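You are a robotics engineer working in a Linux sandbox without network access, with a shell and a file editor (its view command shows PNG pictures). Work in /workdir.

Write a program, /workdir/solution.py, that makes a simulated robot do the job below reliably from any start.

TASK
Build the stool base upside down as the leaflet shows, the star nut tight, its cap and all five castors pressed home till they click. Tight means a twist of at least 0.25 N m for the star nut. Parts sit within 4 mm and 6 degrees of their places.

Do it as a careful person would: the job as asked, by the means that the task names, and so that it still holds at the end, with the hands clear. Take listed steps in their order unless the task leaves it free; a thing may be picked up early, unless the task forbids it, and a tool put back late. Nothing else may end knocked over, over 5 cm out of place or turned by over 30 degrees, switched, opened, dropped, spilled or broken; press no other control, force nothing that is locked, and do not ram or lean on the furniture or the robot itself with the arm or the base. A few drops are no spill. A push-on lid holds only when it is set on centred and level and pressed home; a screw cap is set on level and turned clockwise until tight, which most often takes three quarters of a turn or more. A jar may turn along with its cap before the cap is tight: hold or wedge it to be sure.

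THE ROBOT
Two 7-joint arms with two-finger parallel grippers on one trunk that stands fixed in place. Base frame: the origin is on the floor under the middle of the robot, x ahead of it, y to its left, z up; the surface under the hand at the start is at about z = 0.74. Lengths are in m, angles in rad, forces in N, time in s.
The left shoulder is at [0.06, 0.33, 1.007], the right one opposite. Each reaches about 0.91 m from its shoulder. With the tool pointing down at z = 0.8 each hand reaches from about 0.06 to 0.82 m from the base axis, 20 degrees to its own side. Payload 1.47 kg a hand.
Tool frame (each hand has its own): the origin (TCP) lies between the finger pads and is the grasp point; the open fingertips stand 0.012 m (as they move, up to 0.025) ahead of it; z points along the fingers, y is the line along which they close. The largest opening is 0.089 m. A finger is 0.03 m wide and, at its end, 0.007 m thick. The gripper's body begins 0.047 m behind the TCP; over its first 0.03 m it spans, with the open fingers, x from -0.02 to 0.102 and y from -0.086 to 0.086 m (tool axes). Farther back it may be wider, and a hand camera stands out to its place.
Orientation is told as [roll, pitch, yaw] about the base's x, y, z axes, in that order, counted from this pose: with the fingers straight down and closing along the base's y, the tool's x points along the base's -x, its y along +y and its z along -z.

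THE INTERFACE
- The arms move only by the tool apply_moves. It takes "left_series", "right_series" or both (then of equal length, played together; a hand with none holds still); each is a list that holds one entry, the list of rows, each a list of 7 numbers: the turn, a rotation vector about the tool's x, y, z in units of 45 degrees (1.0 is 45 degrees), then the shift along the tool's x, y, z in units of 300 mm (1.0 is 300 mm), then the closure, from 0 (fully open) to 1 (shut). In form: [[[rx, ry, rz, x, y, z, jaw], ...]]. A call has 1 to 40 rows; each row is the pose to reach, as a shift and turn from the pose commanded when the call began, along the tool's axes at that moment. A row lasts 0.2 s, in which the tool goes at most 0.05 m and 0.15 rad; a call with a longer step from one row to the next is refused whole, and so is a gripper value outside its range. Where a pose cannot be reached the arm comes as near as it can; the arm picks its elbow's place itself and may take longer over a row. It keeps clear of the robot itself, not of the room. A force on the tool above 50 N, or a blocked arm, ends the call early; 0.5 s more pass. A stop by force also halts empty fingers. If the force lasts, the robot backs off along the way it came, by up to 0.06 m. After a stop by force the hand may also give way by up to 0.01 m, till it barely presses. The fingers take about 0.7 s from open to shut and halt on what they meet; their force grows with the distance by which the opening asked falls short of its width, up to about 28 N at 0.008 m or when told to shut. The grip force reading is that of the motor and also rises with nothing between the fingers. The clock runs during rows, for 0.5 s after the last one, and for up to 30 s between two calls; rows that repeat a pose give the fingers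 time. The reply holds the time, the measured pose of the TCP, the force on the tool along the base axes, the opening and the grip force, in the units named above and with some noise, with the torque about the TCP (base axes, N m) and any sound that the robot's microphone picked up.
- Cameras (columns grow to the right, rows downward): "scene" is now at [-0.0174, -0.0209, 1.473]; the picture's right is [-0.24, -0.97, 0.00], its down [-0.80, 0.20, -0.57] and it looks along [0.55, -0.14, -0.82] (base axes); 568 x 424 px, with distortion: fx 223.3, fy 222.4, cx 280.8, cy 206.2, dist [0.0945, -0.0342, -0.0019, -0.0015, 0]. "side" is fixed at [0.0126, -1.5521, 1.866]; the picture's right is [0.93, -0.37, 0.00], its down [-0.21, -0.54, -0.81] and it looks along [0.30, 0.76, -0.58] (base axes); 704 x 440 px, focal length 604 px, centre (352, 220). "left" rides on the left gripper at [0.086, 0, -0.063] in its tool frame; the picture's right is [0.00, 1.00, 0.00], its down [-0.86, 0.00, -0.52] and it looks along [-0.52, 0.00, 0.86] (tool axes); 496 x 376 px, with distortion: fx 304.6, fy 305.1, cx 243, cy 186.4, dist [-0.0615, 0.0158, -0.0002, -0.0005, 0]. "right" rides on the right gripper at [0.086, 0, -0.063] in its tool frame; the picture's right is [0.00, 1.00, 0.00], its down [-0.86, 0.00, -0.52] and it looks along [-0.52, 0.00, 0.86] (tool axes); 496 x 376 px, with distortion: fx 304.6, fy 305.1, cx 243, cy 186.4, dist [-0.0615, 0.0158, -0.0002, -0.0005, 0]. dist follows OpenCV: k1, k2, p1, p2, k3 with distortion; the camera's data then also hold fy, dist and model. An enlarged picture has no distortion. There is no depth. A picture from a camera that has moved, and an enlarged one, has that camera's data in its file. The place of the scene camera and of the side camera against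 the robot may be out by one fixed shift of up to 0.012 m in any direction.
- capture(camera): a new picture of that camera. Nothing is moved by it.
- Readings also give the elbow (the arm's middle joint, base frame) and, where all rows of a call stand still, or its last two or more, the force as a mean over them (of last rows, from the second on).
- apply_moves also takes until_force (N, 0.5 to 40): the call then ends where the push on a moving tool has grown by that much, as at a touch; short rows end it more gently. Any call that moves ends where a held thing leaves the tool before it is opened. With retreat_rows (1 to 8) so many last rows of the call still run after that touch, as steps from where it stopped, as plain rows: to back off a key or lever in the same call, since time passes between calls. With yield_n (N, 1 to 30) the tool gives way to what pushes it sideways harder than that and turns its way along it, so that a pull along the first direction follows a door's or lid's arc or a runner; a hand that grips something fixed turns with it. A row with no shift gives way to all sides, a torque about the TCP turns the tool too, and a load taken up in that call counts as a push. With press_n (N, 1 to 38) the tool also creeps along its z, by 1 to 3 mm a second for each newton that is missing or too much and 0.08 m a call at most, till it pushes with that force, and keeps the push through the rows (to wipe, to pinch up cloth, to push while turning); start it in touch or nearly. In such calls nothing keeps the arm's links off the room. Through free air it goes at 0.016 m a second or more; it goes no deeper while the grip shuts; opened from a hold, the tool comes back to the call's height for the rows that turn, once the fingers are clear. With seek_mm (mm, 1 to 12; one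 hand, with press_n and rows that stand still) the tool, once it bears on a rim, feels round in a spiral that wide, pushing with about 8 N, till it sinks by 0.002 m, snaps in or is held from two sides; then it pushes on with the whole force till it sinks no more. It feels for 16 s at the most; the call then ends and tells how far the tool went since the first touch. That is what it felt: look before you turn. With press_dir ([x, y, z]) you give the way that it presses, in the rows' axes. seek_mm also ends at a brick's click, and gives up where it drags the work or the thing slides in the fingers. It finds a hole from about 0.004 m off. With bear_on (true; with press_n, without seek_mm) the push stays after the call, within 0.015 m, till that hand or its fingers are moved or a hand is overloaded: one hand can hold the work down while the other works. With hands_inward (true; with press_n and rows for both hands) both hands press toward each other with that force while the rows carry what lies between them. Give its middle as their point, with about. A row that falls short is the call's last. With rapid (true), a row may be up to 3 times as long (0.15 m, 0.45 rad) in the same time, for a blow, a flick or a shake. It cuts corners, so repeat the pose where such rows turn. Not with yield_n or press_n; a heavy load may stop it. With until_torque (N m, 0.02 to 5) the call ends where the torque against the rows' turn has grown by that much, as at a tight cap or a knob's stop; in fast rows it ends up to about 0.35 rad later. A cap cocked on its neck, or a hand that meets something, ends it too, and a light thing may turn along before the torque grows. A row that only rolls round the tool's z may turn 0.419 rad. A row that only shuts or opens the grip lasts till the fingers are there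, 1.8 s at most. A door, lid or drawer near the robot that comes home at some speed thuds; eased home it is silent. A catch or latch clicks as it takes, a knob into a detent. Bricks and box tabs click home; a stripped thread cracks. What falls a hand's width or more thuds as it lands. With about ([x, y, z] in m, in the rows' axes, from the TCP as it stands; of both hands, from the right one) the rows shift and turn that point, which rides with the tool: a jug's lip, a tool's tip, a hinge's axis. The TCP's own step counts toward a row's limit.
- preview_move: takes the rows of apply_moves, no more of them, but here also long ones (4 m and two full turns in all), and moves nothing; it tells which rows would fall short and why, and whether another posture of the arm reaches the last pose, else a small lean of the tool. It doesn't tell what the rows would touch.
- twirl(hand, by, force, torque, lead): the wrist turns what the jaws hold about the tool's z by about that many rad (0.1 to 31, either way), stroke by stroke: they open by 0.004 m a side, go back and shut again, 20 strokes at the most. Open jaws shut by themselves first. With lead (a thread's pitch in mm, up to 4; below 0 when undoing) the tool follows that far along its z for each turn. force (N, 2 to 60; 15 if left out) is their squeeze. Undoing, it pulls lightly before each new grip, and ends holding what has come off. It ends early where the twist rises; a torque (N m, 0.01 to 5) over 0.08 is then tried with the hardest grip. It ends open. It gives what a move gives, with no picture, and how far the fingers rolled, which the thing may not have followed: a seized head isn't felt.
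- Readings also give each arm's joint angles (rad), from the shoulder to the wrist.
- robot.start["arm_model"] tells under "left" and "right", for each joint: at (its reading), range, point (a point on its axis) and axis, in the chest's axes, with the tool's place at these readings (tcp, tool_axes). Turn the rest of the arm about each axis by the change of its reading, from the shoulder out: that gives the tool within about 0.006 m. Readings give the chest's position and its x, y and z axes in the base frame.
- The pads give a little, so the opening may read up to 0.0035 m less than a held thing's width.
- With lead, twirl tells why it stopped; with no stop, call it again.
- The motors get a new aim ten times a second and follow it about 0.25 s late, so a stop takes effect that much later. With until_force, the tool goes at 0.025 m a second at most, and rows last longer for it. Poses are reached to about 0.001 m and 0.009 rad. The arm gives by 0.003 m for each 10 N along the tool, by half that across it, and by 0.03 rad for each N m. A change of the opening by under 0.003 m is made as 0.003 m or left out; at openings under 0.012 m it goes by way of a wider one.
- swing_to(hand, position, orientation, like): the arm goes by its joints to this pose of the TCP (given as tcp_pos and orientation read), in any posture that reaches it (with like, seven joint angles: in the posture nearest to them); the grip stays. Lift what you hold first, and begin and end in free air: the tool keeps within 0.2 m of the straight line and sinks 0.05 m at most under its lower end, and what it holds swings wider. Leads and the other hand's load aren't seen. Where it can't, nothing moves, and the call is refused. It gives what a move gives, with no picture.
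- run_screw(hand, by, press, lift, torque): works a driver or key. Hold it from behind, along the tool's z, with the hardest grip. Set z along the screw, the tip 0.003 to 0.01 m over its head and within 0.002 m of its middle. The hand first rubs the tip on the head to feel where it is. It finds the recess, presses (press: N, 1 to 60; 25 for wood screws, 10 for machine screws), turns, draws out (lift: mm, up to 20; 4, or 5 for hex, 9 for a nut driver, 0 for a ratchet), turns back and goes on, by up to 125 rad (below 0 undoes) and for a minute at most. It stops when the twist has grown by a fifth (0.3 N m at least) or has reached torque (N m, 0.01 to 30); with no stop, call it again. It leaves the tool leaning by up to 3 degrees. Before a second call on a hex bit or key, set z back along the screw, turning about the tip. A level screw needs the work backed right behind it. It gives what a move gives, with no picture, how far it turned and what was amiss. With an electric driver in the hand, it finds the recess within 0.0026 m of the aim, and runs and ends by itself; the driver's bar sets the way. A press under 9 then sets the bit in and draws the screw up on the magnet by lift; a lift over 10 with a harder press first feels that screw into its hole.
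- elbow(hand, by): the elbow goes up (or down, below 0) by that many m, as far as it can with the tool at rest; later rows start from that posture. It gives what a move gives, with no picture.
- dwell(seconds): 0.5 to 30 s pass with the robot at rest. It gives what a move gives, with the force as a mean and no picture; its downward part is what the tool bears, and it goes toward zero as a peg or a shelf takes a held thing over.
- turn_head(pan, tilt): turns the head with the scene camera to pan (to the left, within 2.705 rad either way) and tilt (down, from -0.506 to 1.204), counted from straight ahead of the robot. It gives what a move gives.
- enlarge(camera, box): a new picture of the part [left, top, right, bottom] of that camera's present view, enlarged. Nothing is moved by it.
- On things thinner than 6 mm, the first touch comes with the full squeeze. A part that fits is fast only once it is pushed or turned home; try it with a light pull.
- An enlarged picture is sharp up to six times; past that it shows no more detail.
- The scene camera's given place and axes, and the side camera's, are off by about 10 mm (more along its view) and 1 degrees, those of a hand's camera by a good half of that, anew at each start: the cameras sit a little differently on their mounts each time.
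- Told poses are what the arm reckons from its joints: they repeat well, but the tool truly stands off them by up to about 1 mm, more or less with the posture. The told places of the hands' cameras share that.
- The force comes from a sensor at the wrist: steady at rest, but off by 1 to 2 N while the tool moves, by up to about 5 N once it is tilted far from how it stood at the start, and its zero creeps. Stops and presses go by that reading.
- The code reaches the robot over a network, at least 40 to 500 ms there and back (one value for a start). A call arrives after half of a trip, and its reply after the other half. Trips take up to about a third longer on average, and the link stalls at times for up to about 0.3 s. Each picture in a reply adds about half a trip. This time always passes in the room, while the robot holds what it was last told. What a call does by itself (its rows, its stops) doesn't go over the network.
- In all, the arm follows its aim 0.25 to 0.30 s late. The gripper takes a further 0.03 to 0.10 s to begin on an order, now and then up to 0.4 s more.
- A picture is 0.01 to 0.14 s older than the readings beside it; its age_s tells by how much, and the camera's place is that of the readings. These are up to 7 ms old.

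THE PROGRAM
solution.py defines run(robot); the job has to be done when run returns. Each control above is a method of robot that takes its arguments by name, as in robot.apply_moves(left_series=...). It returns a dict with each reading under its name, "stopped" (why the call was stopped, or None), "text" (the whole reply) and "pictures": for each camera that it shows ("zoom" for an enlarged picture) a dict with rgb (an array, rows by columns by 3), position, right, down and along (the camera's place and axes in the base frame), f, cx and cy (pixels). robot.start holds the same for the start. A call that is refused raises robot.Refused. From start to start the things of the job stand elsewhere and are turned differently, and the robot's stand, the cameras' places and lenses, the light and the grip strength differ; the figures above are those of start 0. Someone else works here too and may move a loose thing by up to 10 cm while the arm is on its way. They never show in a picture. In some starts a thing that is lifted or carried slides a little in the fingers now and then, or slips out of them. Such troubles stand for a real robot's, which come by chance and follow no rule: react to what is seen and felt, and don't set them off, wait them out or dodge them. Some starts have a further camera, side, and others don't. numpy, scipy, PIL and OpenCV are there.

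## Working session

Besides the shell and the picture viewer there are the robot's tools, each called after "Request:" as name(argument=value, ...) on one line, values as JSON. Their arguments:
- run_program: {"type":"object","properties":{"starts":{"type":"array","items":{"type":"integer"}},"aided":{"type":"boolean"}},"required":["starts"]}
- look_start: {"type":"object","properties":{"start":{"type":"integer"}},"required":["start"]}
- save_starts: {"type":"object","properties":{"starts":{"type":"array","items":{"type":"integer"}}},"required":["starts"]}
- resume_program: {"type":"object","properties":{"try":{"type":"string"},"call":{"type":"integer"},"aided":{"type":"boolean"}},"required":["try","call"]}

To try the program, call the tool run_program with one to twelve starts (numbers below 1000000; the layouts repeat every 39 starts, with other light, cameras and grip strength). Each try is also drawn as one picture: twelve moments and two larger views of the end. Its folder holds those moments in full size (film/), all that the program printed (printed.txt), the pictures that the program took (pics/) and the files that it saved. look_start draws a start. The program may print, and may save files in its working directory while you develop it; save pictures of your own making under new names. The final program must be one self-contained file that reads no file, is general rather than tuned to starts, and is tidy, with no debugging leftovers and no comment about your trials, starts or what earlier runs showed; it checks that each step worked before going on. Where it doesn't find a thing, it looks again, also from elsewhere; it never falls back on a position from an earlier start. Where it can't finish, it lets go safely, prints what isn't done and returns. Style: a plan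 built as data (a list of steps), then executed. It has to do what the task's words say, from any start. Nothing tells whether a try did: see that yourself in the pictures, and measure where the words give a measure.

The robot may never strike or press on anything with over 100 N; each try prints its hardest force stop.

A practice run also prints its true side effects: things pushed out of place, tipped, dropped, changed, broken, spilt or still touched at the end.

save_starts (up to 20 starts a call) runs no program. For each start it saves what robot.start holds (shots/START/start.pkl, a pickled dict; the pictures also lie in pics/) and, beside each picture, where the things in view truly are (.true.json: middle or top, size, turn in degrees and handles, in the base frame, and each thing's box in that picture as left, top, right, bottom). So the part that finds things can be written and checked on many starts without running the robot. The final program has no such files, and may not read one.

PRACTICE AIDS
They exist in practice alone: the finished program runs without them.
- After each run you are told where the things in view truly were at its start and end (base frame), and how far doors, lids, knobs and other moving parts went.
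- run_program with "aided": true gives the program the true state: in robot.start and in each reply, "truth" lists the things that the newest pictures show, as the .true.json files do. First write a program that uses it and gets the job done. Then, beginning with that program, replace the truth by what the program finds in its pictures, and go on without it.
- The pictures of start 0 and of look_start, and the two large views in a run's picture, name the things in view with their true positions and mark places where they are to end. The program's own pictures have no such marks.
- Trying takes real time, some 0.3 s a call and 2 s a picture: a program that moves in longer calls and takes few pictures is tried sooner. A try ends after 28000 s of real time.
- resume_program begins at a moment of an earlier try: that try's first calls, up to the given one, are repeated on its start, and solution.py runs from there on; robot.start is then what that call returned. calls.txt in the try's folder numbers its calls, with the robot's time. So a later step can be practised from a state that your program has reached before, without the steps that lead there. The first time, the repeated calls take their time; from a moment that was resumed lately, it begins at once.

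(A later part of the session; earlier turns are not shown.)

```bash
cd /workdir/dev; cat src/60_seeing.py src/70_handling.py
```

```text
# --------------------------------------------------------------------------------------------- seeing

SURVEY = {"left": [(0.42, 0.12), (0.70, 0.12), (0.70, 0.40), (0.42, 0.40)],
          "right": [(0.42, -0.48), (0.70, -0.48), (0.70, -0.18), (0.42, -0.18)]}
SURVEY_VARIANTS = [(0, 0, 0), (0.03, -0.04, 8 * DEG), (-0.05, 0.04, -8 * DEG)]
STRAIGHT_DOWN = 31 * DEG        # the lean at which a hand's camera looks straight down
IN_FINGERS = np.array([1.2 * MM, 1.2 * MM, 1.2 * MM, 1 * DEG, 4 * DEG, 3 * DEG])
SHIFTED = np.array([5 * MM, 5 * MM, 0.3 * MM, 0.05 * DEG, 0.05 * DEG, 3 * DEG])
SIDEWAYS = np.array([0.003 * MM, 3 * MM, 2 * MM, 0.02 * DEG, 0.02 * DEG, 0.02 * DEG])


class Lookout:
    """The two arms, and what their cameras have shown of the bench."""

    def __init__(self, robot):
        self.readings = dict(robot.start)
        self.arms = [Arm(robot, name, self.readings) for name in HANDS]
        self.bench = Bench(0.74)
        self.calibrated = False
        self.surveys = 0
        self.mirages = []       # things that a closer look did not find; the next survey passes them over

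    def terrain(self, *but, extra=()):
        return Terrain(self.bench, *but, *[arm.load for arm in self.arms], extra=extra)

    def other(self, arm):
        return self.arms[arm is self.arms[0]]

    def nearest_arm(self, thing):
        return min(self.arms, key=lambda arm: length(arm.chain.points[0] - thing.middle))

    def park(self, arm):
        if apart(arm.pose, arm.rest) > 0.02:
            arm.travel(arm.rest, self.bench, self.terrain())

    def travel(self, arm, goal):
        self.park(self.other(arm))
        arm.travel(goal, self.bench, self.terrain())

    def viewpoints(self, arm, point, distance, *but):
        """Tool poses from which the camera sees a point freely, the directions of sight, and their costs."""
        terrain = self.terrain(*but)
        poses = np.array([camera_on(point, distance, yaw * DEG, lean * DEG)
                          for yaw in range(0, 360, 30) for lean in (45, 31, 15, 0, -15)])
        sights = (poses @ CAMERA_MOUNT)[:, :3, 2]
        joints, costs = arm.reach(poses, terrain, 0.03)
        costs += self.terrain().crowding(shift(z=-0.015) @ poses, [WIDEST]) + 0.8 * length(sights[:, :2])
        rays = point - sights[:, None] * np.linspace(0.015, distance, 30)[:, None]
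        costs += 2.0 * (rays[..., 2] < terrain.maps[6][cells(rays)]).any(1)
        return poses, sights, costs + 0.12 * length(joints - arm.read("joint angles"))

    def close_views(self, arm, point, radius, count, *but):
        """Close pictures of a point and a radius round it, from different sides; none if it is out of reach."""
        arm.open_wide()
        poses, sights, costs = self.viewpoints(arm, point, 0.17 + 0.5 * radius, *but)
        if np.isinf(costs.min()):
            poses, sights, costs = self.viewpoints(arm, point, 0.30, *but)
        views = []
        while len(views) < count and np.isfinite(costs.min()):
            best = costs.argmin()
            self.travel(arm, poses[best])
            views.append(arm.look(point, radius + 0.02))
            costs = costs + 6 * np.clip(0.65 - length(sights - sights[best]), 0, 1)
        return views

    def two_views(self, thing, arm=None):
        return self.close_views(arm or self.nearest_arm(thing), thing.middle, thing.kind.shape.radius, 2, thing)

    def photograph_bench(self):
        """Pictures of the whole bench, each time from other places."""
        views = []
        ahead, aside, lean = SURVEY_VARIANTS[self.surveys % len(SURVEY_VARIANTS)]
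        self.surveys += 1
        for arm in self.arms:
            self.park(self.other(arm))
            arm.open_wide()
            for x, y in SURVEY[arm.name]:
                self.travel(arm, camera_on([x + ahead, y + aside, self.bench.level], 0.42, 0.0, STRAIGHT_DOWN + lean))
                views.append(arm.look())
            if arm.lens.bench_hue is None:
                arm.lens.bench_hue = learn_bench_hue(views[-4:], self.bench.level)
        return views

    def calibrate_camera(self, arm, survey):
        """Sees the hub from all sides, and works out from that how the camera sits on the hand."""
        hub = self.bench.hub
        poses, _, costs = self.viewpoints(arm, hub.middle, 0.21, hub)
        offsets = (poses @ CAMERA_MOUNT)[:, :3, :3].reshape(len(poses), -1)
        views = [view for view in survey if view.lens is arm.lens and view.shows(view.project(hub.middle), 40)]
        novelty = np.full(len(poses), 2.5)
        for _ in range(5):
            best = np.argmin(np.where(costs < 3.5, costs, np.inf) * 0.3 - novelty)
            novelty = np.minimum(novelty, length(offsets - offsets[best]) + length(poses[:, :3, 2] - poses[best, :3, 2]))
            self.travel(arm, poses[best])
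            views.append(arm.look(hub.middle, 0.095))
        guesses = [lifted(hub.pose, z * MM) @ turn(Z, yaw * DEG) for z in (-14, -7, 0, 7, 14) for yaw in (-3, 0, 3)]
        fits = [(view, *locate(alone(HUB), guesses, [view], 0.04, LEVEL, keep=2)) for view in views]
        for view, pose, agreement in fits:
            debug_fit("cal", [view], [(HUB, pose)])
        good = [(view, pose) for view, pose, agreement in fits if agreement > 0.45]
        if len(good) < 4:
            raise Trouble("the hub was not seen well enough to calibrate on")
        error, pose, misses = calibrate(*zip(*good), self.bench.level)
        debug("calibration", arm.name, (difference(np.eye(4), error) * 1000).round(1), pose[:3, 3], misses.round(1), np.round([f[2] for f in fits], 2))
        if np.sort(misses)[-2] > 2.0:
            raise Trouble("the views of the hub disagree")
        arm.lens.error, hub.pose = error, pose
        return pose[2, 3]

    def get_bearings(self):
        """Surveys the bench and calibrates both cameras."""
        bench = self.bench
        views = self.photograph_bench()
        bench.things = []
        bench.find_top(views, 25)
        for name in ("leaflet", "hub"):
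            bench.find(KINDS[name], views, calibrated=False)
        bench.level = np.mean([self.calibrate_camera(arm, views) for arm in self.arms[::-1]])
        bench.hub.pose[2, 3], bench.hub.sure = bench.level, True
        bench.find_top(views, 8)
        self.calibrated = True
        self.take_stock(views, [bench.hub])

    def take_stock(self, views, known):
        """Finds all but the known things, and looks closer at what matches poorly."""
        bench = self.bench
        bench.things, mirages, self.mirages = known, self.mirages, []
        for _ in range(3):
            for kind in KINDS.values():
                bench.find(kind, views, mirages)
            doubtful = [thing for thing in bench.things if thing.free and not thing.sure and thing.score < 0.75]
            unreal = [thing for thing in doubtful if not self.examine(thing)]
            if not unreal:
                return
            mirages += unreal
            bench.things = [thing for thing in bench.things if thing not in unreal]

    def find_base(self, views):
        """Finds the hub with all that is fitted to it, which may have been moved."""
        bench = self.bench
        members = [(thing.kind.shape, thing.place) for thing in bench.assembly()]
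        near = facing(views, bench.hub.middle)
        pose, agreement = fit(members, bench.hub.pose, near, RESTING)
        guesses = [bench.hub.pose @ turn(Z, yaw * DEG) for yaw in range(-60, 61, 2)]
        moved, better = locate(members, guesses, near, 0.11, RESTING)
        debug("resurvey", (difference(bench.hub.pose, pose) * 1000).round(1), agreement, (difference(bench.hub.pose, moved) * 1000).round(1), better)
        if max(agreement, better) < 0.3:
            raise Trouble("the base was not found again")
        pose = moved if better > agreement + 0.03 else pose
        if length(difference(bench.hub.pose, pose) * [1, 1, 0, 0, 0, 0.12]) > 2.5 * MM:
            bench.move_assembly(pose)

    def examine(self, thing, arm=None):
        """Looks closely at a loose thing and finds how it lies; tells whether it is there."""
        kind, bench = thing.kind, self.bench
        views = self.two_views(thing, arm)
        if not views:
            return False
        members, others = alone(kind.shape), bench.bodies(thing)
        x, y = thing.middle[:2]
        yaws = heading(thing.pose[:3, 0]) + LEG_YAWS if kind.name == "leg" else None
        pose, agreement = locate(members, bench.guesses(kind, x, y, thing, yaws=yaws), views, 0.015, RESTING, others)
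        debug("examine", kind.name, carry(pose, kind.middle), round(tilt_of(pose) / DEG), agreement)
        leaning = [fit(members, start, views, LOOSE, others) for start in (pose, thing.pose)]
        if agreement < 0.62:
            guesses = [kind.resting(way, x, y, level) for way in kind.any_way(pose) for level in bench.supports(x, y, thing)]
            leaning += [locate(members, guesses, order, 0.022, LOOSE, others, 8) for order in (views, views[::-1])]
        free, better = best_of(leaning, members, views, others)
        rise = np.abs(carry(free, kind.shape.corners) - carry(pose, kind.shape.corners))[:, 2].max()
        debug("   leaning", carry(free, kind.middle), round(tilt_of(free) / DEG), better, rise)
        if better > agreement + 0.05 and rise > 2.5 * MM:
            pose, agreement = free, better
        debug_fit("exam", views, [(kind.shape, pose)], others)
        if agreement > 0.45:
            thing.pose, thing.sure = pose, True
        return agreement > 0.45

    def make_sure(self, thing, arm=None):
        if not thing.sure and not self.examine(thing, arm):
            self.mirages.append(thing)
            raise Trouble(f"the {thing.name} is not where it was seen")

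    def see_core(self, view):
        """Corrects the pose of the base by its hub, plate and washer; the plate hides how the hub is turned."""
        bench = self.bench
        core = [thing for thing in bench.assembly() if thing.name in ("hub", "plate", "washer")]
        members, others = [(thing.kind.shape, thing.place) for thing in core], bench.bodies(*core)
        freedom = SHIFTED * [1, 1, 1, 1, 1, 0.002 if bench.fitted("plate") else 1]
        pose, agreement = fit(members, bench.hub.pose, [view], freedom, others)
        debug("core", (difference(bench.hub.pose, pose) * 1000).round(2), agreement)
        debug_fit("base", [view], [(s, pose @ p) for s, p in members], others)
        if agreement < 0.4:
            raise Trouble("the base is not where it was seen")
        bench.move_assembly(pose)

    def see_leg(self, leg, views, side_on=False):
        """Corrects the place of a fitted leg, which has some play in its slot; side on, a picture shows no depth."""
        members, others = alone(LEG), self.bench.bodies(leg)
        axes = turn(Z, heading(carry(leg.pose, SOCKET) - views[0].pose[:3, 3]))[:3, :3]
        fits = [fit(members, leg.pose, views, SIDEWAYS if side_on else SHIFTED, others, axes=axes)]
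        if not side_on:
            guesses = [leg.pose @ turn(Z, yaw * DEG) for yaw in range(-4, 5)]
            fits.append(locate(members, guesses, views, 0.01, SHIFTED, others, 2))
        pose, agreement = best_of(fits, members, views, others)
        debug("leg", (difference(leg.pose, pose) * 1000).round(2), np.array([f[1] for f in fits]))
        debug_fit("leg", views, [(LEG, pose)], others)
        if agreement < 0.35:
            raise Trouble("a leg is not where it was fitted")
        leg.pose, leg.place = pose, inv(self.bench.hub.pose) @ pose

    def see_socket(self, place, view, side_on):
        """The place of a castor, as corrected by a picture of its socket."""
        root = carry(self.bench.hub.pose @ place, STEM_ROOT)
        leg = min(self.bench.all("leg"), key=lambda leg: length(carry(leg.pose, SOCKET) - root))
        self.see_leg(leg, [view], side_on)
        return shift(*carry(leg.place, SOCKET) - carry(place, STEM_ROOT)) @ place

    def see_seat(self, thing, place, views):
        """Looks for a part on its way into a place; if it is there, it counts as fitted as it stands."""
        kind, bench = thing.kind, self.bench
        mouth = shift(*MOUTH[kind.name])
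        members, others = [(kind.shape, inv(mouth))], bench.bodies(thing)
        seat = bench.hub.pose @ place @ mouth
        guesses = [lifted(seat, height) @ turn(Z, yaw) for height in np.arange(0, ENTRY[kind.name], 2.5 * MM)
                   for yaw in ((-2 * DEG, 0, 2 * DEG) if kind.name == "leg" else kind.yaws(UPRIGHT, 9))]
        play = (2.5 if kind.name == "castor" else 1.0 if kind.name == "leg" or len(views) > 1 else 0.2) * MM
        freedom = np.array([play, play, 8 * MM, *np.multiply([1, 4, 15] if kind.name == "leg" else [0.1, 0.1, 15], DEG)])
        axes = seat[:3, :3]
        starts = [seat, *slide(members, guesses, views[0], 1.3 * MM + play, others)[:4]] if views else [seat]
        pose, agreement = best_of([fit(members, start, views, freedom, others, axes=axes) for start in starts],
                                  members, views, others)
        off = pose[:3, 3] - seat[:3, 3]
        debug("seat", kind.name, (off * 1000).round(2), tilt_of(pose) / DEG, agreement)
        debug_fit("seat", views, [(kind.shape, pose @ inv(mouth))], others)
        if agreement < 0.42 or length(off[:2]) > 3 * MM + play or not -3 * MM - play < off[2] < ENTRY[kind.name] - 1 * MM:
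            return False
        thing.pose = pose @ inv(mouth)
        thing.place = inv(bench.hub.pose) @ thing.pose
        return True

    def see_load(self, arm, view):
        """Corrects the pose of the load in the fingers, where the picture shows it clearly otherwise."""
        thing, others = arm.load, self.bench.bodies(arm.load)
        members, axes = alone(thing.kind.shape), view.tool[:3, :3]
        size = min(1.0, thing.kind.shape.radius / 0.05) ** 2        # a small thing shows little of its tilt
        freedom = IN_FINGERS * [1, 1, 1, size, size, size]
        kept = fit(members, thing.pose, [view], freedom / 1000, others, (0.7,))[1]
        fits = [(thing.pose, kept + 0.02), fit(members, thing.pose, [view], freedom, others, axes=axes)]
        if max(agreement for _, agreement in fits) < 0.62:
            slips = [([x * MM, 0, z * MM], Y * angle) for x in (-5, 0, 5) for z in (0, 5, 10) for angle in (-12, 0, 12)]
            slips += [([0, 0, 0], X * angle) for angle in (-24, -17, -10, 10, 17, 24)]
            for step, angles in slips:
                slid = shift(*axes @ step) @ turned_at(thing.pose, turn(axes @ angles, DEG), carry(view.tool, 0.01 * Z))
                pose, agreement = fit(members, slid, [view], freedom, others, axes=axes)
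                fits.append((pose, agreement - 0.08))
        pose, agreement = max(fits, key=lambda item: item[1])
        debug("load", (difference(view.tool, pose @ inv(arm.hold)) * 1000).round(2), agreement, kept)
        debug_fit("load", [view], [(thing.kind.shape, pose)], others)
        if agreement < 0.38:
            raise Trouble(f"the {thing.name} is not in the fingers as it was taken")
        thing.pose, arm.hold = pose, inv(view.tool) @ pose


# ------------------------------------------------------------------------------------------- handling

FEELING_HEIGHT = 0.06       # under this height over its goal, a hand goes down by feel


class Handler(Lookout):
    """Picks things up and puts them down."""

    def __init__(self, robot):
        super().__init__(robot)
        self.site = None

    def look_at_load(self, arm):
        view = arm.look(arm.load.middle, arm.load.kind.shape.radius + 0.012)
        self.see_load(arm, view)
        return view

    def close_on(self, arm, thing, grasp):
        """Goes down from over a thing and pinches it; on a washer that lies flat, the tips slide on its ground."""
        goal = thing.pose @ grasp.tool
        arm.jaw = 1 - grasp.opening / WIDEST
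        arm.glide(backed(goal, FEELING_HEIGHT - 0.01), settle=3)
        grazing = thing.name == "washer" and carry(grasp.tool, [0, 0, finger_reach(grasp.width)])[2] > 0
        if arm.move(goal, 0.005, until_force=6)["stopped"] and apart(arm.pose, goal) > 2.5 * MM:
            raise Trouble(f"the fingers met something on their way down to the {thing.name}")
        if grazing:
            arm.press(2.5, 6)
            arm.jaw = 1.0
            arm.press(2.5, 8)
        else:
            arm.set_gap(0.0)
        if abs(arm.gap + 1 * MM - grasp.width) > 5 * MM:
            raise Trouble(f"the fingers did not close on the {thing.name}")

    def pick(self, plan):
        arm, thing, grasp = plan.arm, plan.thing, plan.grasp
        debug("pick", thing.name, arm.name, "cost", plan.cost, "lean", lean_of(thing.pose @ grasp.tool) / DEG, lean_of(grasp.tool) / DEG, "slope", (thing.pose @ grasp.tool)[2, 1], "open", grasp.opening, carry(inv(grasp.tool), np.zeros(3)))
        arm.open_wide()
        self.travel(arm, backed(thing.pose @ grasp.tool, FEELING_HEIGHT))
        view = arm.look(thing.middle, thing.kind.shape.radius + 0.012)
        pose, agreement = fit(alone(thing.kind.shape), thing.pose, [view], SHIFTED, self.bench.bodies(thing))
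        debug("hover", (difference(thing.pose, pose) * 1000).round(2), agreement)
        debug_fit("hover", [view], [(thing.kind.shape, pose)], self.bench.bodies(thing))
        if agreement < 0.4:
            raise Trouble(f"the {thing.name} is no longer where it was")
        thing.pose = pose
        self.bench.bad_grips.append(pose @ grasp.tool)
        self.close_on(arm, thing, grasp)
        arm.load, arm.hold = thing, inv(arm.pose) @ thing.pose
        arm.glide(lifted(arm.pose, 0.035), 0.008)
        self.look_at_load(arm)
        self.bench.bad_grips.pop()
        self.draw_in(arm)

    def draw_in(self, arm):
        """Brings a load that hangs near an edge of the bench further in, just clear of what lies there."""
        spot = arm.load.middle[:2]
        inner = GRID[self.bench.inside(SAFE_MARGIN)]
        step = inner[length(inner - spot).argmin()] - spot
        way = np.array([shift(*share * step) @ arm.pose for share in np.linspace(0, 1, 12)])
        rise = max(0.0, 0.008 - self.terrain().headroom(way, arm.bulk(), (10,)).min())
        if length(step) > 0.02 and rise < 0.04 and np.isfinite(arm.reach([lifted(way[-1], rise)], self.terrain(), CRUISE)[1][0]):
            if rise > 1 * MM:
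                arm.glide(lifted(way[0], rise), 0.015, 0)
            arm.glide(lifted(way[-1], rise), 0.02, 0)

    def release(self, arm):
        """Opens the fingers a little, the lower one staying where it is, and draws them away."""
        line = arm.pose[:3, 1]
        arm.load, arm.jaw = None, max(0.0, 1 - (arm.gap + 9 * MM) / WIDEST)
        arm.move(shift(*4.5 * MM * line * line[2]) @ arm.pose, settle=2)
        arm.glide(backed(arm.pose, 0.05), 0.015, 0)

    def set_down(self, arm, goal, anyhow=False):
        """Lowers the load by feel and lets go of it; anyhow, also where it bears on something too early."""
        thing = arm.load
        goal = grounded(thing.kind.shape, goal, self.bench.level)
        self.travel(arm, lifted(goal @ inv(arm.hold), FEELING_HEIGHT))
        with suppress(Trouble):
            self.look_at_load(arm)
        tool = goal @ inv(arm.hold)
        arm.move(lifted(tool, FEELING_HEIGHT - 0.01), 0.01, 0)
        if not arm.move(lifted(tool, 0.008), 0.005, 0, until_force=4)["stopped"]:
            arm.move(lifted(tool, -0.003), 0.0015, until_force=3)
        if arm.pose[2, 3] - tool[2, 3] > 0.012 and not anyhow:
            self.bench.things.append(Thing(thing.kind, goal))
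            raise Trouble(f"the {thing.name} met something on its way down")
        thing.pose, thing.sure = goal, False
        self.release(arm)

    def set_aside(self, thing, useful=None):
        """Moves a thing to a roomy place, the right way up if it can; tells whether there was a way.

        useful tells of a pose whether a thing that lies well already is worth moving there.
        """
        self.make_sure(thing)
        for goals, costs in spare_places(self.bench, self.arms, thing, self.site):
            for _ in range(5):
                plan = plan_transfer(self.arms, thing, goals, self.terrain(thing), False, costs)
                if plan is None:
                    break
                goal = goals[plan.goal]
                debug("aside", thing.name, thing.middle, "->", carry(goal, thing.kind.middle), tilt_of(goal) / DEG)
                if not (useful and thing.lies_well) or useful(grounded(thing.kind.shape, goal, self.bench.level)):
                    self.pick(plan)
                    self.set_down(plan.arm, goal)
                    return True
                costs = costs + 20 * (length(goals[:, :2, 3] - goal[:2, 3]) < 0.06)
        return False

    def shift_away(self, thing, useful=None):
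        """Sets a thing aside, or else a neighbour that hinders the fingers."""
        neighbours = sorted((other for other in self.bench.things if other.free and other is not thing and
                             (footprint([other.body]) & footprint([thing.body], 0.08)).any()),
                            key=lambda other: length(other.middle - thing.middle))
        if not self.set_aside(thing, useful) and not any(map(self.set_aside, neighbours)):
            raise Trouble(f"there is no way to take hold of the {thing.name}")

    def put_back(self, arm):
        """Gets rid of the load, at a roomy place."""
        terrain = self.terrain()
        for goals, costs in spare_places(self.bench, self.arms, arm.load, self.site):
            tools = shift(z=SHORT_DROP) @ goals @ inv(arm.hold)
            usable = np.flatnonzero(lean_of(tools) < MOST_LEAN)[:600]
            if len(usable):
                costs = (costs + lean_of(tools))[usable] + terrain.crowding(tools[usable], (arm.gap, arm.gap + 9 * MM))
                costs += arm.reach(tools[usable], terrain, CRUISE)[1]
                if np.isfinite(costs.min()):
                    return self.set_down(arm, goals[usable[costs.argmin()]], anyhow=True)
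        raise Trouble(f"there is no room to put down the {arm.load.name}")

    def free_hands(self):
        """Lets go of what stands on the bench, lifts both hands and puts down what they carry."""
        for arm in self.arms:
            if not arm.load and arm.jaw == 1:
                arm.set_gap(arm.gap + 9 * MM)
            if arm.pose[2, 3] < self.bench.level + 0.16:
                arm.move((lifted if arm.load else backed)(arm.pose, 0.06), 0.01)
            if not arm.load:
                arm.unwind()
        for arm in sorted(self.arms, key=lambda arm: arm.pose[2, 3]):
            if not arm.load:
                self.park(arm)
        for arm in self.arms:
            if arm.load:
                self.put_back(arm)
```

```bash
cd /workdir/dev; cat src/80_steps.py src/90_run.py
```

```text
# ---------------------------------------------------------------------------------------------- steps

PUSH_FITS = ("cap", "castor")
GONE_IN = {"leg": 2, "plate": 2, "washer": 8, "nut": 15, "cap": 4.5, "castor": 15}      # mm over its place
NUT_PITCH = 1.5             # mm
NUT_TWIST = 0.45            # N m; the job asks for 0.25 at least


class Job(Handler):
    """The steps of the work."""

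    def __init__(self, robot):
        super().__init__(robot)
        self.under_way = None       # the part that is being fitted, and its place

    def make_room(self):
        """One move toward a clear site with the hub in its middle."""
        bench, hub = self.bench, self.bench.hub
        self.make_sure(hub)
        if self.site is None:
            self.site = choose_site(bench, self.arms)
        arrived = apart(self.site, hub.pose) < 0.008 and tilt_of(hub.pose) < 2 * DEG
        hindrances = [thing for thing in in_the_way(bench, self.site) if thing.name != "leg"]
        hindrances += [] if arrived else in_the_way(bench, self.site, hub_only=True)
        if hindrances:
            self.shift_away(hindrances[0])
        elif arrived:
            hub.place = np.eye(4)
        else:
            goals = [self.site @ turn(Z, 72 * DEG * k) for k in range(5)]
            plan = plan_transfer(self.arms, hub, goals, self.terrain(hub), False)
            if plan is None:
                return self.shift_away(hub)
            self.pick(plan)
            self.set_down(plan.arm, goals[plan.goal])
            self.make_sure(hub, plan.arm)

    def blockers(self, place, *but):
        """The loose things that lie where a leg in this place would be."""
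        ground = footprint([(LEG, self.bench.hub.pose @ place)], 0.006)
        return [thing for thing in self.bench.things
                if thing.free and thing not in but and (ground & footprint([thing.body])).any()]

    def plan_fitting(self, thing, pose=None):
        """The best transfer of a part to a place in the assembly, and that place; with a pose, as if it lay so."""
        bench = self.bench
        places = [place for place in places_for(thing.name, bench) if thing.name != "leg" or not self.blockers(place, thing)]
        part = thing if pose is None else replace(thing, pose=pose)
        if part.name == "castor" and not part.lies_well:    # only on its side does it show just where its stem is
            return None
        plan = plan_transfer(self.arms, part, [bench.hub.pose @ place for place in places], self.terrain(thing), True)
        debug("plan", thing.name, part.middle, plan and plan.cost)
        return (plan, places[plan.goal]) if plan else None

    def choose_part(self, name):
        """The next part of a kind, seen from close by, with its transfer and place where it can be fitted as it lies."""
        bench = self.bench
        parts = sorted((thing for thing in bench.all(name) if thing.free), key=lambda thing: apart(thing.pose, bench.hub.pose))
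        if not parts:
            raise Trouble(f"no {name} was found")
        choices = []
        for part in parts:
            choices += filter(None, [self.plan_fitting(part)])
            if choices and choices[-1][0].cost < (4.5 if name == "castor" else 3):
                break
        plan, place = min(choices, key=lambda choice: choice[0].cost, default=(None, None))
        part = plan.thing if plan else parts[0]
        if part.sure:
            return part, plan, place
        self.make_sure(part, plan and plan.arm)
        return self.choose_part(name)

    def clear_way(self, part):
        """One move toward fitting a part: a slot is cleared, or the part is laid where a fit grip can be had."""
        blockers = [self.blockers(place) for place in places_for("leg", self.bench)]
        if blockers and all(blockers):
            self.shift_away(min(blockers, key=len)[0])
        else:
            self.shift_away(part, lambda pose: self.plan_fitting(part, pose))

    def line_up(self, arm, place):
        """Corrects the load over its place in the assembly, till it is 2 mm from entering; returns that place."""
        thing, hub = arm.load, self.bench.hub
        mouth, entry = MOUTH[thing.name], ENTRY[thing.name]
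        for height in (0.008, 0.002, 0.002, 0.002):
            view = arm.look(carry(hub.pose @ place, mouth) + [0, 0, entry], 0.09 if thing.name in ("plate", "castor") else 0.05)
            self.see_load(arm, view)
            if thing.name == "castor":
                place = self.see_socket(place, view, side_on=True)
            else:
                self.see_core(view)
            if thing.name != "leg":
                place = spun_like(place, inv(hub.pose) @ thing.pose, mouth)
            goal = lifted(hub.pose @ place, entry + height)
            miss = carry(thing.pose, mouth) - carry(goal, mouth)
            debug("line up", (miss * 1000).round(2), (difference(goal, thing.pose)[3:] / DEG).round(2))
            if length(miss[:2]) < 0.5 * MM and abs(miss[2]) < 1 * MM and length(difference(goal, thing.pose)[3:]) < 1 * DEG:
                break
            arm.glide(goal @ inv(arm.hold), 0.01, 2)
        return place

    def miss_of(self, thing, place):
        """How far the mouth of a part is from where it is to be."""
        return carry(thing.pose, MOUTH[thing.name]) - carry(self.bench.hub.pose @ place, MOUTH[thing.name])

    def height_over(self, thing, place):
        return self.miss_of(thing, place)[2]

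    def lower(self, arm, place):
        """Lets the load down toward its place till it bears on something; tells whether it has gone in."""
        thing = arm.load
        beyond = 1 * MM - WASHER_DROP if thing.name == "washer" else 2 * MM
        arm.move(lifted(arm.pose, -self.height_over(thing, place) - beyond), 0.002, until_force=4)
        miss = self.miss_of(thing, place)
        debug("short", miss * 1000)
        return miss[2] < GONE_IN[thing.name] * MM and length(miss[:2]) < 4.5 * MM

    def insert(self, arm, place):
        """Lets the load into its place, feeling for the way in where it bears on a rim; returns that place."""
        thing = arm.load
        self.travel(arm, lifted(self.bench.hub.pose @ place @ inv(arm.hold), ENTRY[thing.name] + 0.02))
        for _ in range(3):
            place = self.line_up(arm, place)
            arm.sounds = ""
            if self.lower(arm, place):
                return place
            arm.seek()
            if arm.clicked or self.lower(arm, place):
                return place
            arm.glide(lifted(arm.pose, ENTRY[thing.name] + 0.015 - self.height_over(thing, place)), 0.005)
        raise Trouble(f"the {thing.name} did not go in")

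    def fit_part(self, name):
        """Brings one part into the assembly, clears its way, or presses down one that is in but not home."""
        for thing in self.bench.fitted(name):
            if not thing.home:
                return self.press_down(thing)
        thing, plan, place = self.choose_part(name)
        if plan is None:
            return self.clear_way(thing)
        arm = plan.arm
        if name == "castor":
            for view in self.close_views(arm, carry(self.bench.hub.pose @ place, STEM_ROOT), 0.03, 1):
                place = self.see_socket(place, view, side_on=False)
        self.pick(plan)
        self.under_way = thing, place
        place = self.insert(arm, place)
        if name in PUSH_FITS:
            for force in (18, 28, 38):
                if not arm.clicked and self.height_over(thing, place) > -3 * MM:
                    arm.press(force, 5)
                    debug("short", self.height_over(thing, place))
            arm.press(2, 5)
        thing.clicked = arm.clicked
        self.release(arm)
        self.confirm(thing, place, [arm.look(thing.middle, thing.kind.shape.radius + 0.02)])
        self.under_way = None

    def confirm(self, thing, place, views):
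        """Checks in pictures that a part is in its place, and whether it is home there."""
        if not self.see_seat(thing, place, views):
            raise Trouble(f"the {thing.name} is not seen in its place")
        height = self.height_over(thing, place)
        thing.home = thing.clicked and height < 5 * MM if thing.name in PUSH_FITS else thing.name != "nut" and height < 3.3 * MM
        if thing.home:
            thing.place = place if thing.name == "leg" else spun_like(place, thing.place, MOUTH[thing.name])
            thing.pose = self.bench.hub.pose @ thing.place
        if thing.home and thing.name == "leg":
            self.see_leg(thing, views)
        debug_state(self, thing.name + "_done")

    def press_down(self, thing):
        """Presses on a fitted part from above with the fingertips; plate and washer are pressed beside the stud."""
        gap = 0.016 if thing.name in ("plate", "washer") else 0.0
        spot = {"leg": [-45, 0, 35.2], "castor": [6, 0, 25], "plate": [0, 0, 13], "washer": [0, 0, 2], "cap": [0, 0, 12]}
        point = carry(thing.pose, np.multiply(spot[thing.name], MM)) + (finger_reach(gap) + 0.03) * Z
        yaws = np.arange(0, 360, 30 if thing.kind.period == 0 else 180) * DEG + heading(thing.pose[:3, 0])
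        tools = np.array([tool_at(point, yaw, lean * DEG) for yaw in yaws for lean in (0, 12, 24)])
        terrain = self.terrain()
        costs = [arm.reach(tools, terrain, 0.03)[1] + terrain.crowding(tools, [gap]) + 4 * lean_of(tools) for arm in self.arms]
        hand, best = np.unravel_index(np.argmin(costs), np.shape(costs))
        if np.isinf(np.min(costs)):
            raise Trouble(f"no hand gets over the {thing.name}")
        arm, tool = self.arms[hand], tools[best]
        tool = shift(*finger_reach(gap) * (-Z - tool[:3, 2])) @ tool
        self.travel(arm, tool)
        arm.set_gap(gap)
        arm.sounds = ""
        if not arm.move(lifted(tool, -0.04), 0.003, until_force=3)["stopped"]:
            raise Trouble(f"the fingers did not meet the {thing.name}")
        for force in (24, 38) if thing.name in PUSH_FITS else (12,):
            if not arm.clicked:
                arm.press(force, 6)
        arm.glide(lifted(arm.pose, 0.04), 0.01)
        place = home_place(thing)
        self.under_way, thing.place, thing.clicked = (thing, place), None, True
        self.confirm(thing, place, self.two_views(thing, arm))
        self.under_way = None
        if not thing.home:
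            thing.place, thing.sure = (thing.place, True) if thing.name in PUSH_FITS else (None, False)
            raise Trouble(f"the {thing.name} does not go home")

    def tighten(self):
        """One hand holds a leg while the other screws the nut down till it is tight."""
        bench = self.bench
        nut = bench.fitted("nut")[0]
        place = home_place(nut)
        turner, yaw, leg, grasp = plan_tightening(bench, self.arms)
        holder = self.other(turner)
        for arm in self.arms:
            arm.open_wide()

        def over_nut(height, yaw):
            return tool_at(bench.hub.pose[:3, 3] * [1, 1, 0] + (nut.pose[2, 3] + finger_reach(0.042) + 2.5 * MM + height) * Z, yaw)

        def see_nut():
            view = turner.look(nut.middle, 0.06)
            self.see_core(view)
            if not self.see_seat(nut, place, [view]):
                raise Trouble("the nut is not seen on the stud")
            return self.height_over(nut, place)

        self.travel(turner, over_nut(0.03, yaw))
        around = self.terrain(extra=[(TURNING_HAND, bench.hub.pose)])
        holder.travel(lifted(leg.pose @ grasp.tool, FEELING_HEIGHT), bench, around)
        self.see_leg(leg, [holder.look(leg.middle, 0.1)])
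        self.close_on(holder, leg, grasp)
        height, tight = see_nut(), False
        for _ in range(5):
            turner.jaw = 1 - 0.056 / WIDEST
            yaw = heading(turner.pose[:3, 0])
            turner.glide(over_nut(0.02, yaw), 0.02, 3)
            if turner.move(over_nut(0, yaw), 0.004, until_force=6)["stopped"]:
                raise Trouble("the fingers met something on their way down to the nut")
            angle = min(31.0, 2 * np.pi * (max(height, 0) / MM / NUT_PITCH + 1))
            reply = turner.call("twirl", hand=turner.name, by=float(angle), force=15, torque=NUT_TWIST, lead=NUT_PITCH)
            turner.jaw = 1 - turner.gap / WIDEST
            turner.move(lifted(turner.pose, 0.03), 0.01)
            turner.unwind()
            height = see_nut()
            if "torque asked" in (reply["stopped"] or ""):
                tight = height < 3 * MM
                break
        self.release(holder)
        holder.travel(holder.rest, bench, around)
        if not tight:
            raise Trouble("the nut did not come down tight")
        nut.place, nut.home = home_place(nut), True
        bench.move_assembly(bench.hub.pose)
        debug_state(self, "tight")

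    def recover(self):
        """Frees the hands and finds everything anew, also a part that may have come to rest in its place."""
        self.free_hands()
        if not self.calibrated:
            return
        bench, views = self.bench, self.photograph_bench()
        if bench.fitted("hub"):
            self.find_base(views)
        if self.under_way:
            (thing, place), self.under_way = self.under_way, None
            thing.pose, thing.place = bench.hub.pose @ place, None
            self.see_seat(thing, place, self.two_views(thing))
        self.site = bench.hub.pose if bench.fitted("leg") else None
        self.take_stock(views, bench.assembly() if bench.fitted("leg") else [])


# ----------------------------------------------------------------------------------------------- plan

@dataclass(frozen=True)
class Step:
    title: str
    action: callable        # does the step, or one part of it
    done: callable          # tells whether all of it is done


def all_home(name):
    return lambda job: sum(thing.home for thing in job.bench.fitted(name)) == KINDS[name].count


def fit_one(name):
    return lambda job: job.fit_part(name)


PLAN = [
    Step("find the parts", Job.get_bearings, lambda job: job.calibrated),
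    Step("set the hub where the base has room", Job.make_room, lambda job: bool(job.bench.fitted("hub"))),
    Step("drop the five legs into the hub", fit_one("leg"), all_home("leg")),
    Step("lay the clamp plate over the stud", fit_one("plate"), all_home("plate")),
    Step("lay the washer on the plate", fit_one("washer"), all_home("washer")),
    Step("set the star nut on the stud", fit_one("nut"), lambda job: bool(job.bench.fitted("nut"))),
    Step("screw the star nut tight", Job.tighten, all_home("nut")),
    Step("press the cap home", fit_one("cap"), all_home("cap")),
    Step("press the five castors home", fit_one("castor"), all_home("castor")),
]
SETBACKS = (Trouble, ValueError, IndexError, cv2.error)     # the last three come of pictures that show too little
MOST_TROUBLES = 5       # in a row
MOST_TIME = 3600        # s


def execute(job):
    """Works through the plan, and takes up again a step that failed; returns the steps that are left."""
    troubles, shaken = 0, False
    while troubles <= MOST_TROUBLES and job.readings["t"] < MOST_TIME:
        step = next((step for step in PLAN if not step.done(job)), None)
        if step is None:
            break
        try:
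            if shaken:
                job.recover()
                shaken = False
            else:
                debug_state(job, step.title.replace(" ", "_")[:16])
                step.action(job)
                troubles = 0
        except SETBACKS as trouble:
            print(f"{step.title}: {trouble}")
            debug("TROUBLE", step.title, trouble, "" if isinstance(trouble, Trouble) else __import__("traceback").format_exc())
            troubles, shaken = troubles + 1, True
    return [step for step in PLAN if not step.done(job)]


def withdraw(job):
    """Leaves both hands empty and clear of the work; a load that finds no place is let down where it is."""
    for attempt in range(4):
        try:
            for arm in job.arms:
                if arm.load and attempt > 1:
                    arm.move(lifted(arm.pose, job.bench.level - arm.pose[2, 3]), 0.01, until_force=4)
                    job.release(arm)
            job.free_hands()
            for arm in job.arms:
                job.park(arm)
            return
        except SETBACKS as trouble:
            print(f"withdrawing: {trouble}")


def run(robot):
    job = debug_start(robot)
    try:
        left = execute(job)
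        debug_state(job, "end")
        withdraw(job)
        print("not done: " + "; ".join(step.title for step in left) if left else "all steps are done")
    except Exception:
        import traceback; debug(traceback.format_exc()); print(traceback.format_exc()[-500:])
```

```bash
cd /workdir/dev; cat src/45_hands.py; cat lg.py; grep -n "TROUBLE\|STATE" ../runs/020_start136/log.txt
```

```text
WIDEST = 0.0889
CRUISE = 0.105      # a hand and its load cross the bench at least this high over it


@lru_cache(maxsize=None)
def hand_points(gap_mm):
    """Points on the fingers at this opening, and on the rest of the hand, in the tool's frame."""
    solids = finger_solids(gap_mm * MM)
    fingers = Shape(solids[:2] + solids[3:5]).skin(3.5 * MM)
    return fingers, np.vstack([Shape([solids[2], solids[5]]).skin(8 * MM), Shape(HAND_SOLIDS).skin(14 * MM)])


@lru_cache(maxsize=None)
def skin_of(shape):
    return shape.skin(5 * MM)


def tool_at(position, yaw, lean=0.0):
    """A tool pose with the camera on the side of yaw; lean tips the fingers from straight down toward that side."""
    return shift(*position) @ turn(Z, yaw + np.pi) @ FINGERS_DOWN @ turn(Y, lean)


def camera_on(point, distance, yaw, lean):
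    """The tool pose that aims its camera at a point."""
    tool = tool_at([0, 0, 0], yaw, lean)
    camera = tool @ CAMERA_MOUNT
    return shift(*np.asarray(point) - distance * camera[:3, 2] - camera[:3, 3]) @ tool


class Terrain:
    """Heights over the bench, as they are and spread sideways, for telling what a hand would meet."""
    SPREADS = (0, 2, 4, 6, 10, 24, 64)

    def __init__(self, bench, *but, extra=()):
        self.bad_grips = bench.bad_grips
        heights = relief([*bench.bodies(*but), *extra], bench.level)
        for leaflet in bench.all("leaflet"):
            heights[GRID[..., 0] > carry(leaflet.pose, LEAFLET.corners)[:, 0].max()] = 2.0
        self.maps = {spread: grown(heights, spread * MM / CELL) if spread < 20 else
                     cv2.dilate(heights, np.ones((spread + 1,) * 2, np.uint8)) for spread in self.SPREADS}

    def headroom(self, poses, points, spreads):
        """For each spread and pose, how high the lowest of the points is over the terrain."""
        poses = np.asarray(poses, np.float32)
        moved = points.astype(np.float32) @ poses[:, :3, :3].transpose(0, 2, 1) + poses[:, None, :3, 3]
        index = cells(moved)
        return np.array([(moved[..., 2] - self.maps[spread][index]).min(1) for spread in spreads])

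    def crowding(self, poses, gaps):
        """A cost for the hand in each pose, with its fingers at all these openings; infinite where it collides."""
        fingers, rest = (np.vstack(points) for points in zip(*(hand_points(round(gap / MM)) for gap in gaps)))
        tight = self.headroom(poses, fingers, (2, 4, 6, 10)) < 0.7 * MM
        near = self.headroom(poses, rest, (4, 10, 24))
        cost = np.array([2.0, 0.6, 0.25]) @ tight[1:] + 0.8 * (near[1] < 8 * MM) + 0.2 * (near[2] < 12 * MM)
        return np.where(tight[0] | (near[0] < 4 * MM), np.inf, cost)

    def arm_clear(self, chain, joints):
        """Whether forearm and wrist stay off the terrain in each posture."""
        links = chain.links(joints)
        return (links[..., 2] - 0.06 > self.maps[64][cells(links)]).all(1)


class Arm:
    """One arm with its gripper and camera."""

    def __init__(self, robot, name, readings):
        self.robot, self.name, self.readings = robot, name, readings
        self.side = 1 if name == "left" else -1
        self.chain, self.lens = Chain(robot.start, name), Lens()
        self.pose = self.told_pose()
        self.note_mount(robot.start["pictures"][name])
        self.jaw = 0.0
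        self.sounds = ""
        self.load, self.hold = None, None       # the thing in the fingers, and its pose in the tool's frame
        self.rest = tool_at([0.28, 0.56 * self.side, 1.06], 0.3 * self.side, 20 * DEG)

    def read(self, key):
        return np.array(self.readings[f"{self.name}_{key}"])

    @property
    def gap(self):
        return float(self.read("finger_gap"))

    def told_pose(self):
        pose = shift(*self.read("tcp_pos"))
        pose[:3, :3] = Rotation.from_euler("xyz", self.read("orientation")).as_matrix()
        return pose @ FINGERS_DOWN

    def note_mount(self, picture):
        self.lens.offsets.append(difference(self.told_pose() @ CAMERA_MOUNT, camera_pose(picture)))

    def ask(self, control, **arguments):
        try:
            reply = getattr(self.robot, control)(**arguments)
        except self.robot.Refused as refusal:
            raise Refusal(f"the robot refused {control}: {refusal}") from refusal
        self.sounds += str(reply.get("heard") or "")
        return reply

    def now_at(self, pose):
        self.pose = pose
        if self.load:
            self.load.pose = pose @ self.hold

    def call(self, control, goal=None, **arguments):
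        """Runs a control that moves.  The pose asked for is kept as the tool's pose if the tool got there."""
        reply = self.ask(control, **arguments)
        self.readings.update(reply)
        told = self.told_pose()
        miss = np.ones(6) if goal is None or reply["stopped"] else difference(goal, told)
        self.now_at(goal if length(miss[:3]) < 1.3 * MM and length(miss[3:]) < 0.015 else told)
        debug_call(self, control, arguments, reply)
        if self.load and self.jaw == 1 and self.gap < 5 * MM:
            name, self.load = self.load.name, None
            raise Trouble(f"the {name} slipped out of the fingers")
        return reply

    def move(self, goal, stride=0.04, settle=1, **options):
        """A straight move, at so many metres a row."""
        step = difference(self.pose, goal)
        count = int(np.clip(np.ceil(max(length(step[:3]) / stride, length(step[3:]) / 0.12)), 1, 40 - settle))
        scale = np.concatenate([step[3:] / (45 * DEG), step[:3] / 0.3])
        rows = [[*(scale * min(k / count, 1)).tolist(), self.jaw] for k in range(1, count + settle + 1)]
        return self.call("apply_moves", goal, **{f"{self.name}_series": [rows]}, **options)

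    def glide(self, goal, stride=0.04, settle=1):
        """A straight move through free air."""
        for _ in range(2):
            stopped = self.move(goal, stride, settle)["stopped"]
            if stopped:
                break
            if apart(self.pose, goal) < 4 * MM:
                return
        raise Trouble(f"the {self.name} hand did not get where it was sent ({stopped or 'out of reach'})")

    def set_gap(self, gap):
        self.jaw = float(np.clip(1 - gap / WIDEST, 0, 1))
        return self.move(self.pose)

    def open_wide(self):
        if self.gap < WIDEST - 4 * MM:
            self.set_gap(WIDEST)

    def press(self, force, rows):
        """Pushes straight down with this force; the arm gives more along the tool than across it."""
        self.move(self.pose, settle=rows, press_n=force, press_dir=unit(-self.pose[2, :3] * [1, 1, 1.7]).tolist())

    def seek(self):
        """Feels round for a way down."""
        self.move(self.pose, settle=4, press_n=12, press_dir=(-self.pose[2, :3]).tolist(), seek_mm=4)

    @property
    def clicked(self):
        return "click" in self.sounds or "snap" in self.sounds

    def look(self, point=None, radius=0.0):
        """A picture, enlarged about a point so that it still shows a radius round it."""
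        start = self.robot.start["pictures"][self.name]
        size = np.array(start["rgb"].shape[1::-1], float)
        corner, extent = np.zeros(2), size
        if point is not None:
            local = carry(inv(self.pose @ self.lens.mount @ self.lens.error), point)
            depth = max(local[2], 0.03)
            extent = size * np.clip(2 * start["f"] * radius / depth / size[1], 0.25, 1)
            corner = np.clip([start["cx"], start["cy"]] + start["f"] * local[:2] / depth - extent / 2, 0, size - extent)
        reply = self.ask("enlarge", camera=self.name, box=np.concatenate([corner, corner + extent]).round().tolist())
        self.note_mount(reply["pictures"]["zoom"])
        view = View(reply["pictures"]["zoom"], self.lens, self.gap)
        debug_look(self, view, reply)
        self.now_at(view.tool)
        return view

    def bulk(self):
        """Points on the hand and its load, in the tool's frame."""
        points = list(hand_points(round(self.gap / MM / 4) * 4))
        return np.vstack(points + ([carry(self.hold, skin_of(self.load.kind.shape))] if self.load else []))

    def reach(self, goals, terrain, rise=0.0):
        """The posture and the strain for each goal, which the hand is to leave again by this rise."""
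        goals = np.asarray(goals)
        joints, strain = self.chain.solve(goals)
        strain[~terrain.arm_clear(self.chain, joints)] = np.inf
        if rise:
            exits = goals.copy()
            exits[:, :3, 3] += rise * way_out(goals)
            above, arrived = self.chain.descend(exits, joints, 10, 0.08)
            strain = np.where(arrived, np.maximum(strain, self.chain.strain(above)), np.inf)
        return joints, strain

    def swing(self, goal, joints, splits=4):
        """Goes to a goal by the joints; a swing that the robot refuses is made in halves."""
        angles = Rotation.from_matrix((goal @ FINGERS_DOWN)[:3, :3]).as_euler("xyz")
        try:
            reply = self.call("swing_to", hand=self.name, position=goal[:3, 3].tolist(),
                              orientation=angles.tolist(), like=joints.tolist())
        except Refusal:
            debug("refused", splits, self.read("joint angles"), joints)
            if not splits:
                raise
            half = (self.read("joint angles") + joints) / 2
            self.swing(self.chain.forward(half[None])[0][0], half, splits - 1)
            return self.swing(goal, joints, splits - 1)
        if reply["stopped"] or apart(self.pose, goal) > 6 * MM:
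            raise Trouble(f"the {self.name} arm did not swing through ({reply['stopped']})")

    def unwind(self):
        """Rolls the wrist away from the end of its range."""
        angle = self.read("joint angles")[6]
        excess = angle - np.clip(angle, self.chain.low[6] + 0.6, self.chain.high[6] - 0.6)
        if excess:
            self.move(self.pose @ turn(Z, -excess * self.chain.axes[6] @ self.chain.tool[:3, 2]))

    def risen(self, pose, posture, height):
        """The pose and posture over a pose that put hand and load this high, drawn in if the arm is stretched."""
        rise = max(0.0, height - carry(pose, self.bulk())[:, 2].min())
        inward = unit((self.chain.points[0] - pose[:3, 3]) * [1, 1, 0])
        poses = np.array([shift(*rise * (Z + share * inward)) @ pose for share in (0, 0.4, 0.8)])
        postures, arrived = self.chain.descend(poses, np.tile(posture, (3, 1)), 10, 0.0)
        return (poses[arrived.argmax()], postures[arrived.argmax()]) if arrived.any() else None

    def way_to(self, goal, posture, detour, height, terrain):
        """Stops (pose, posture) on a way that crosses at this height; none if it does not keep off the terrain."""
        stops = [self.risen(self.pose, self.read("joint angles"), height),
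                 *((pose, self.chain.solve([pose])[0][0]) for pose in detour), self.risen(goal, posture, height)]
        if not all(stops):
            return []
        way = np.vstack([np.linspace(a, b, 30) for (_, a), (_, b) in zip(stops[:-1], stops[1:])])
        room = terrain.headroom(self.chain.forward(way)[0], self.bulk(), (24,))[0]
        clear = room.min() > min(0.012, room[0] - 0.002, room[-1] - 0.002)
        return stops if clear and terrain.arm_clear(self.chain, way[2:-2]).all() else []

    def travel(self, goal, bench, terrain):
        """Up, across by the joints and down to a goal."""
        postures, strain = self.chain.solve([goal])
        if np.isinf(strain[0]):
            raise Trouble(f"the {self.name} hand cannot reach its goal")
        detours = [[]] + [[tool_at([0.42, y * self.side, 1.08], yaw)] for y in (0.3, 0.1) for yaw in (0.0, 1.6, -1.6)]
        for detour, extra in itertools.product(detours, (0.0, 0.04, 0.09)):
            stops = self.way_to(goal, postures[0], detour, bench.level + CRUISE + extra, terrain)
            if not stops:
                continue
            if apart(stops[0][0], self.pose) > 2 * MM:
                self.glide(stops[0][0], 0.03, 0)
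            try:
                for stop in stops[1:]:
                    self.swing(*stop)
            except Refusal:
                continue
            if apart(goal, self.pose) > 3 * MM:
                self.glide(goal, 0.03)
            return
        raise Trouble(f"no free way for the {self.name} hand")


import sys,glob,re,os
run=sys.argv[1]
if not os.path.isdir(run): run=sorted(glob.glob(f'/workdir/runs/*{run}'))[-1]
a=int(sys.argv[2]) if len(sys.argv)>2 else 0; b=int(sys.argv[3]) if len(sys.argv)>3 else 10**9
mode=sys.argv[4] if len(sys.argv)>4 else 'n'   # a: all calls, n: only notable calls
n=0
for l in open(run+'/log.txt'):
    l=l.rstrip(); m=re.match(r'\s+#(\d+)',l)
    if m: n=int(m.group(1))
    if not a<=n<=b: continue
    if m:
        if mode!='a' and not ('{' in l or 'stopped' in l or "['" in l or '["' in l): continue
        l=l.strip().replace('the force on the tool changed by as much as was asked; the commanded pose now lies on the row\'s line, as ','').replace(', ',' ')
        l=re.sub(r"'press_dir': \[.*?\]",'',l)
    print(re.sub(r' +',' ',l)[:int(os.environ.get('W',230))])
75:STATE 46 set_the_hub_wher real 500
105:STATE 68 set_the_hub_wher real 590
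106:STATE 68 drop_the_five_le real 621
145:STATE 90 leg_done real 665
146:STATE 90 drop_the_five_le real 665
191:STATE 115 leg_done real 704
192:STATE 115 drop_the_five_le real 704
231:STATE 137 leg_done real 741
232:STATE 137 drop_the_five_le real 741
271:STATE 159 leg_done real 779
272:STATE 159 drop_the_five_le real 779
317:STATE 184 leg_done real 822
318:STATE 184 lay_the_clamp_pl real 822
376:STATE 219 plate_done real 912
377:STATE 219 lay_the_washer_o real 912
416:STATE 247 lay_the_washer_o real 984
444:TROUBLE lay the washer on the plate the washer slipped out of the fingers 
495:STATE 302 lay_the_washer_o real 1151
520:TROUBLE lay the washer on the plate the washer slipped out of the fingers 
571:STATE 356 lay_the_washer_o real 1345
573:TROUBLE lay the washer on the plate there is no way to take hold of the washer 
614:STATE 382 lay_the_washer_o real 1499
642:TROUBLE lay the washer on the plate the washer slipped out of the fingers 
691:STATE 435 lay_the_washer_o real 1915
738:TROUBLE lay the washer on the plate the base is not where it was seen 
767:TROUBLE lay the washer on the plate the base was not found again 
768:STATE 487 end real 2093
```

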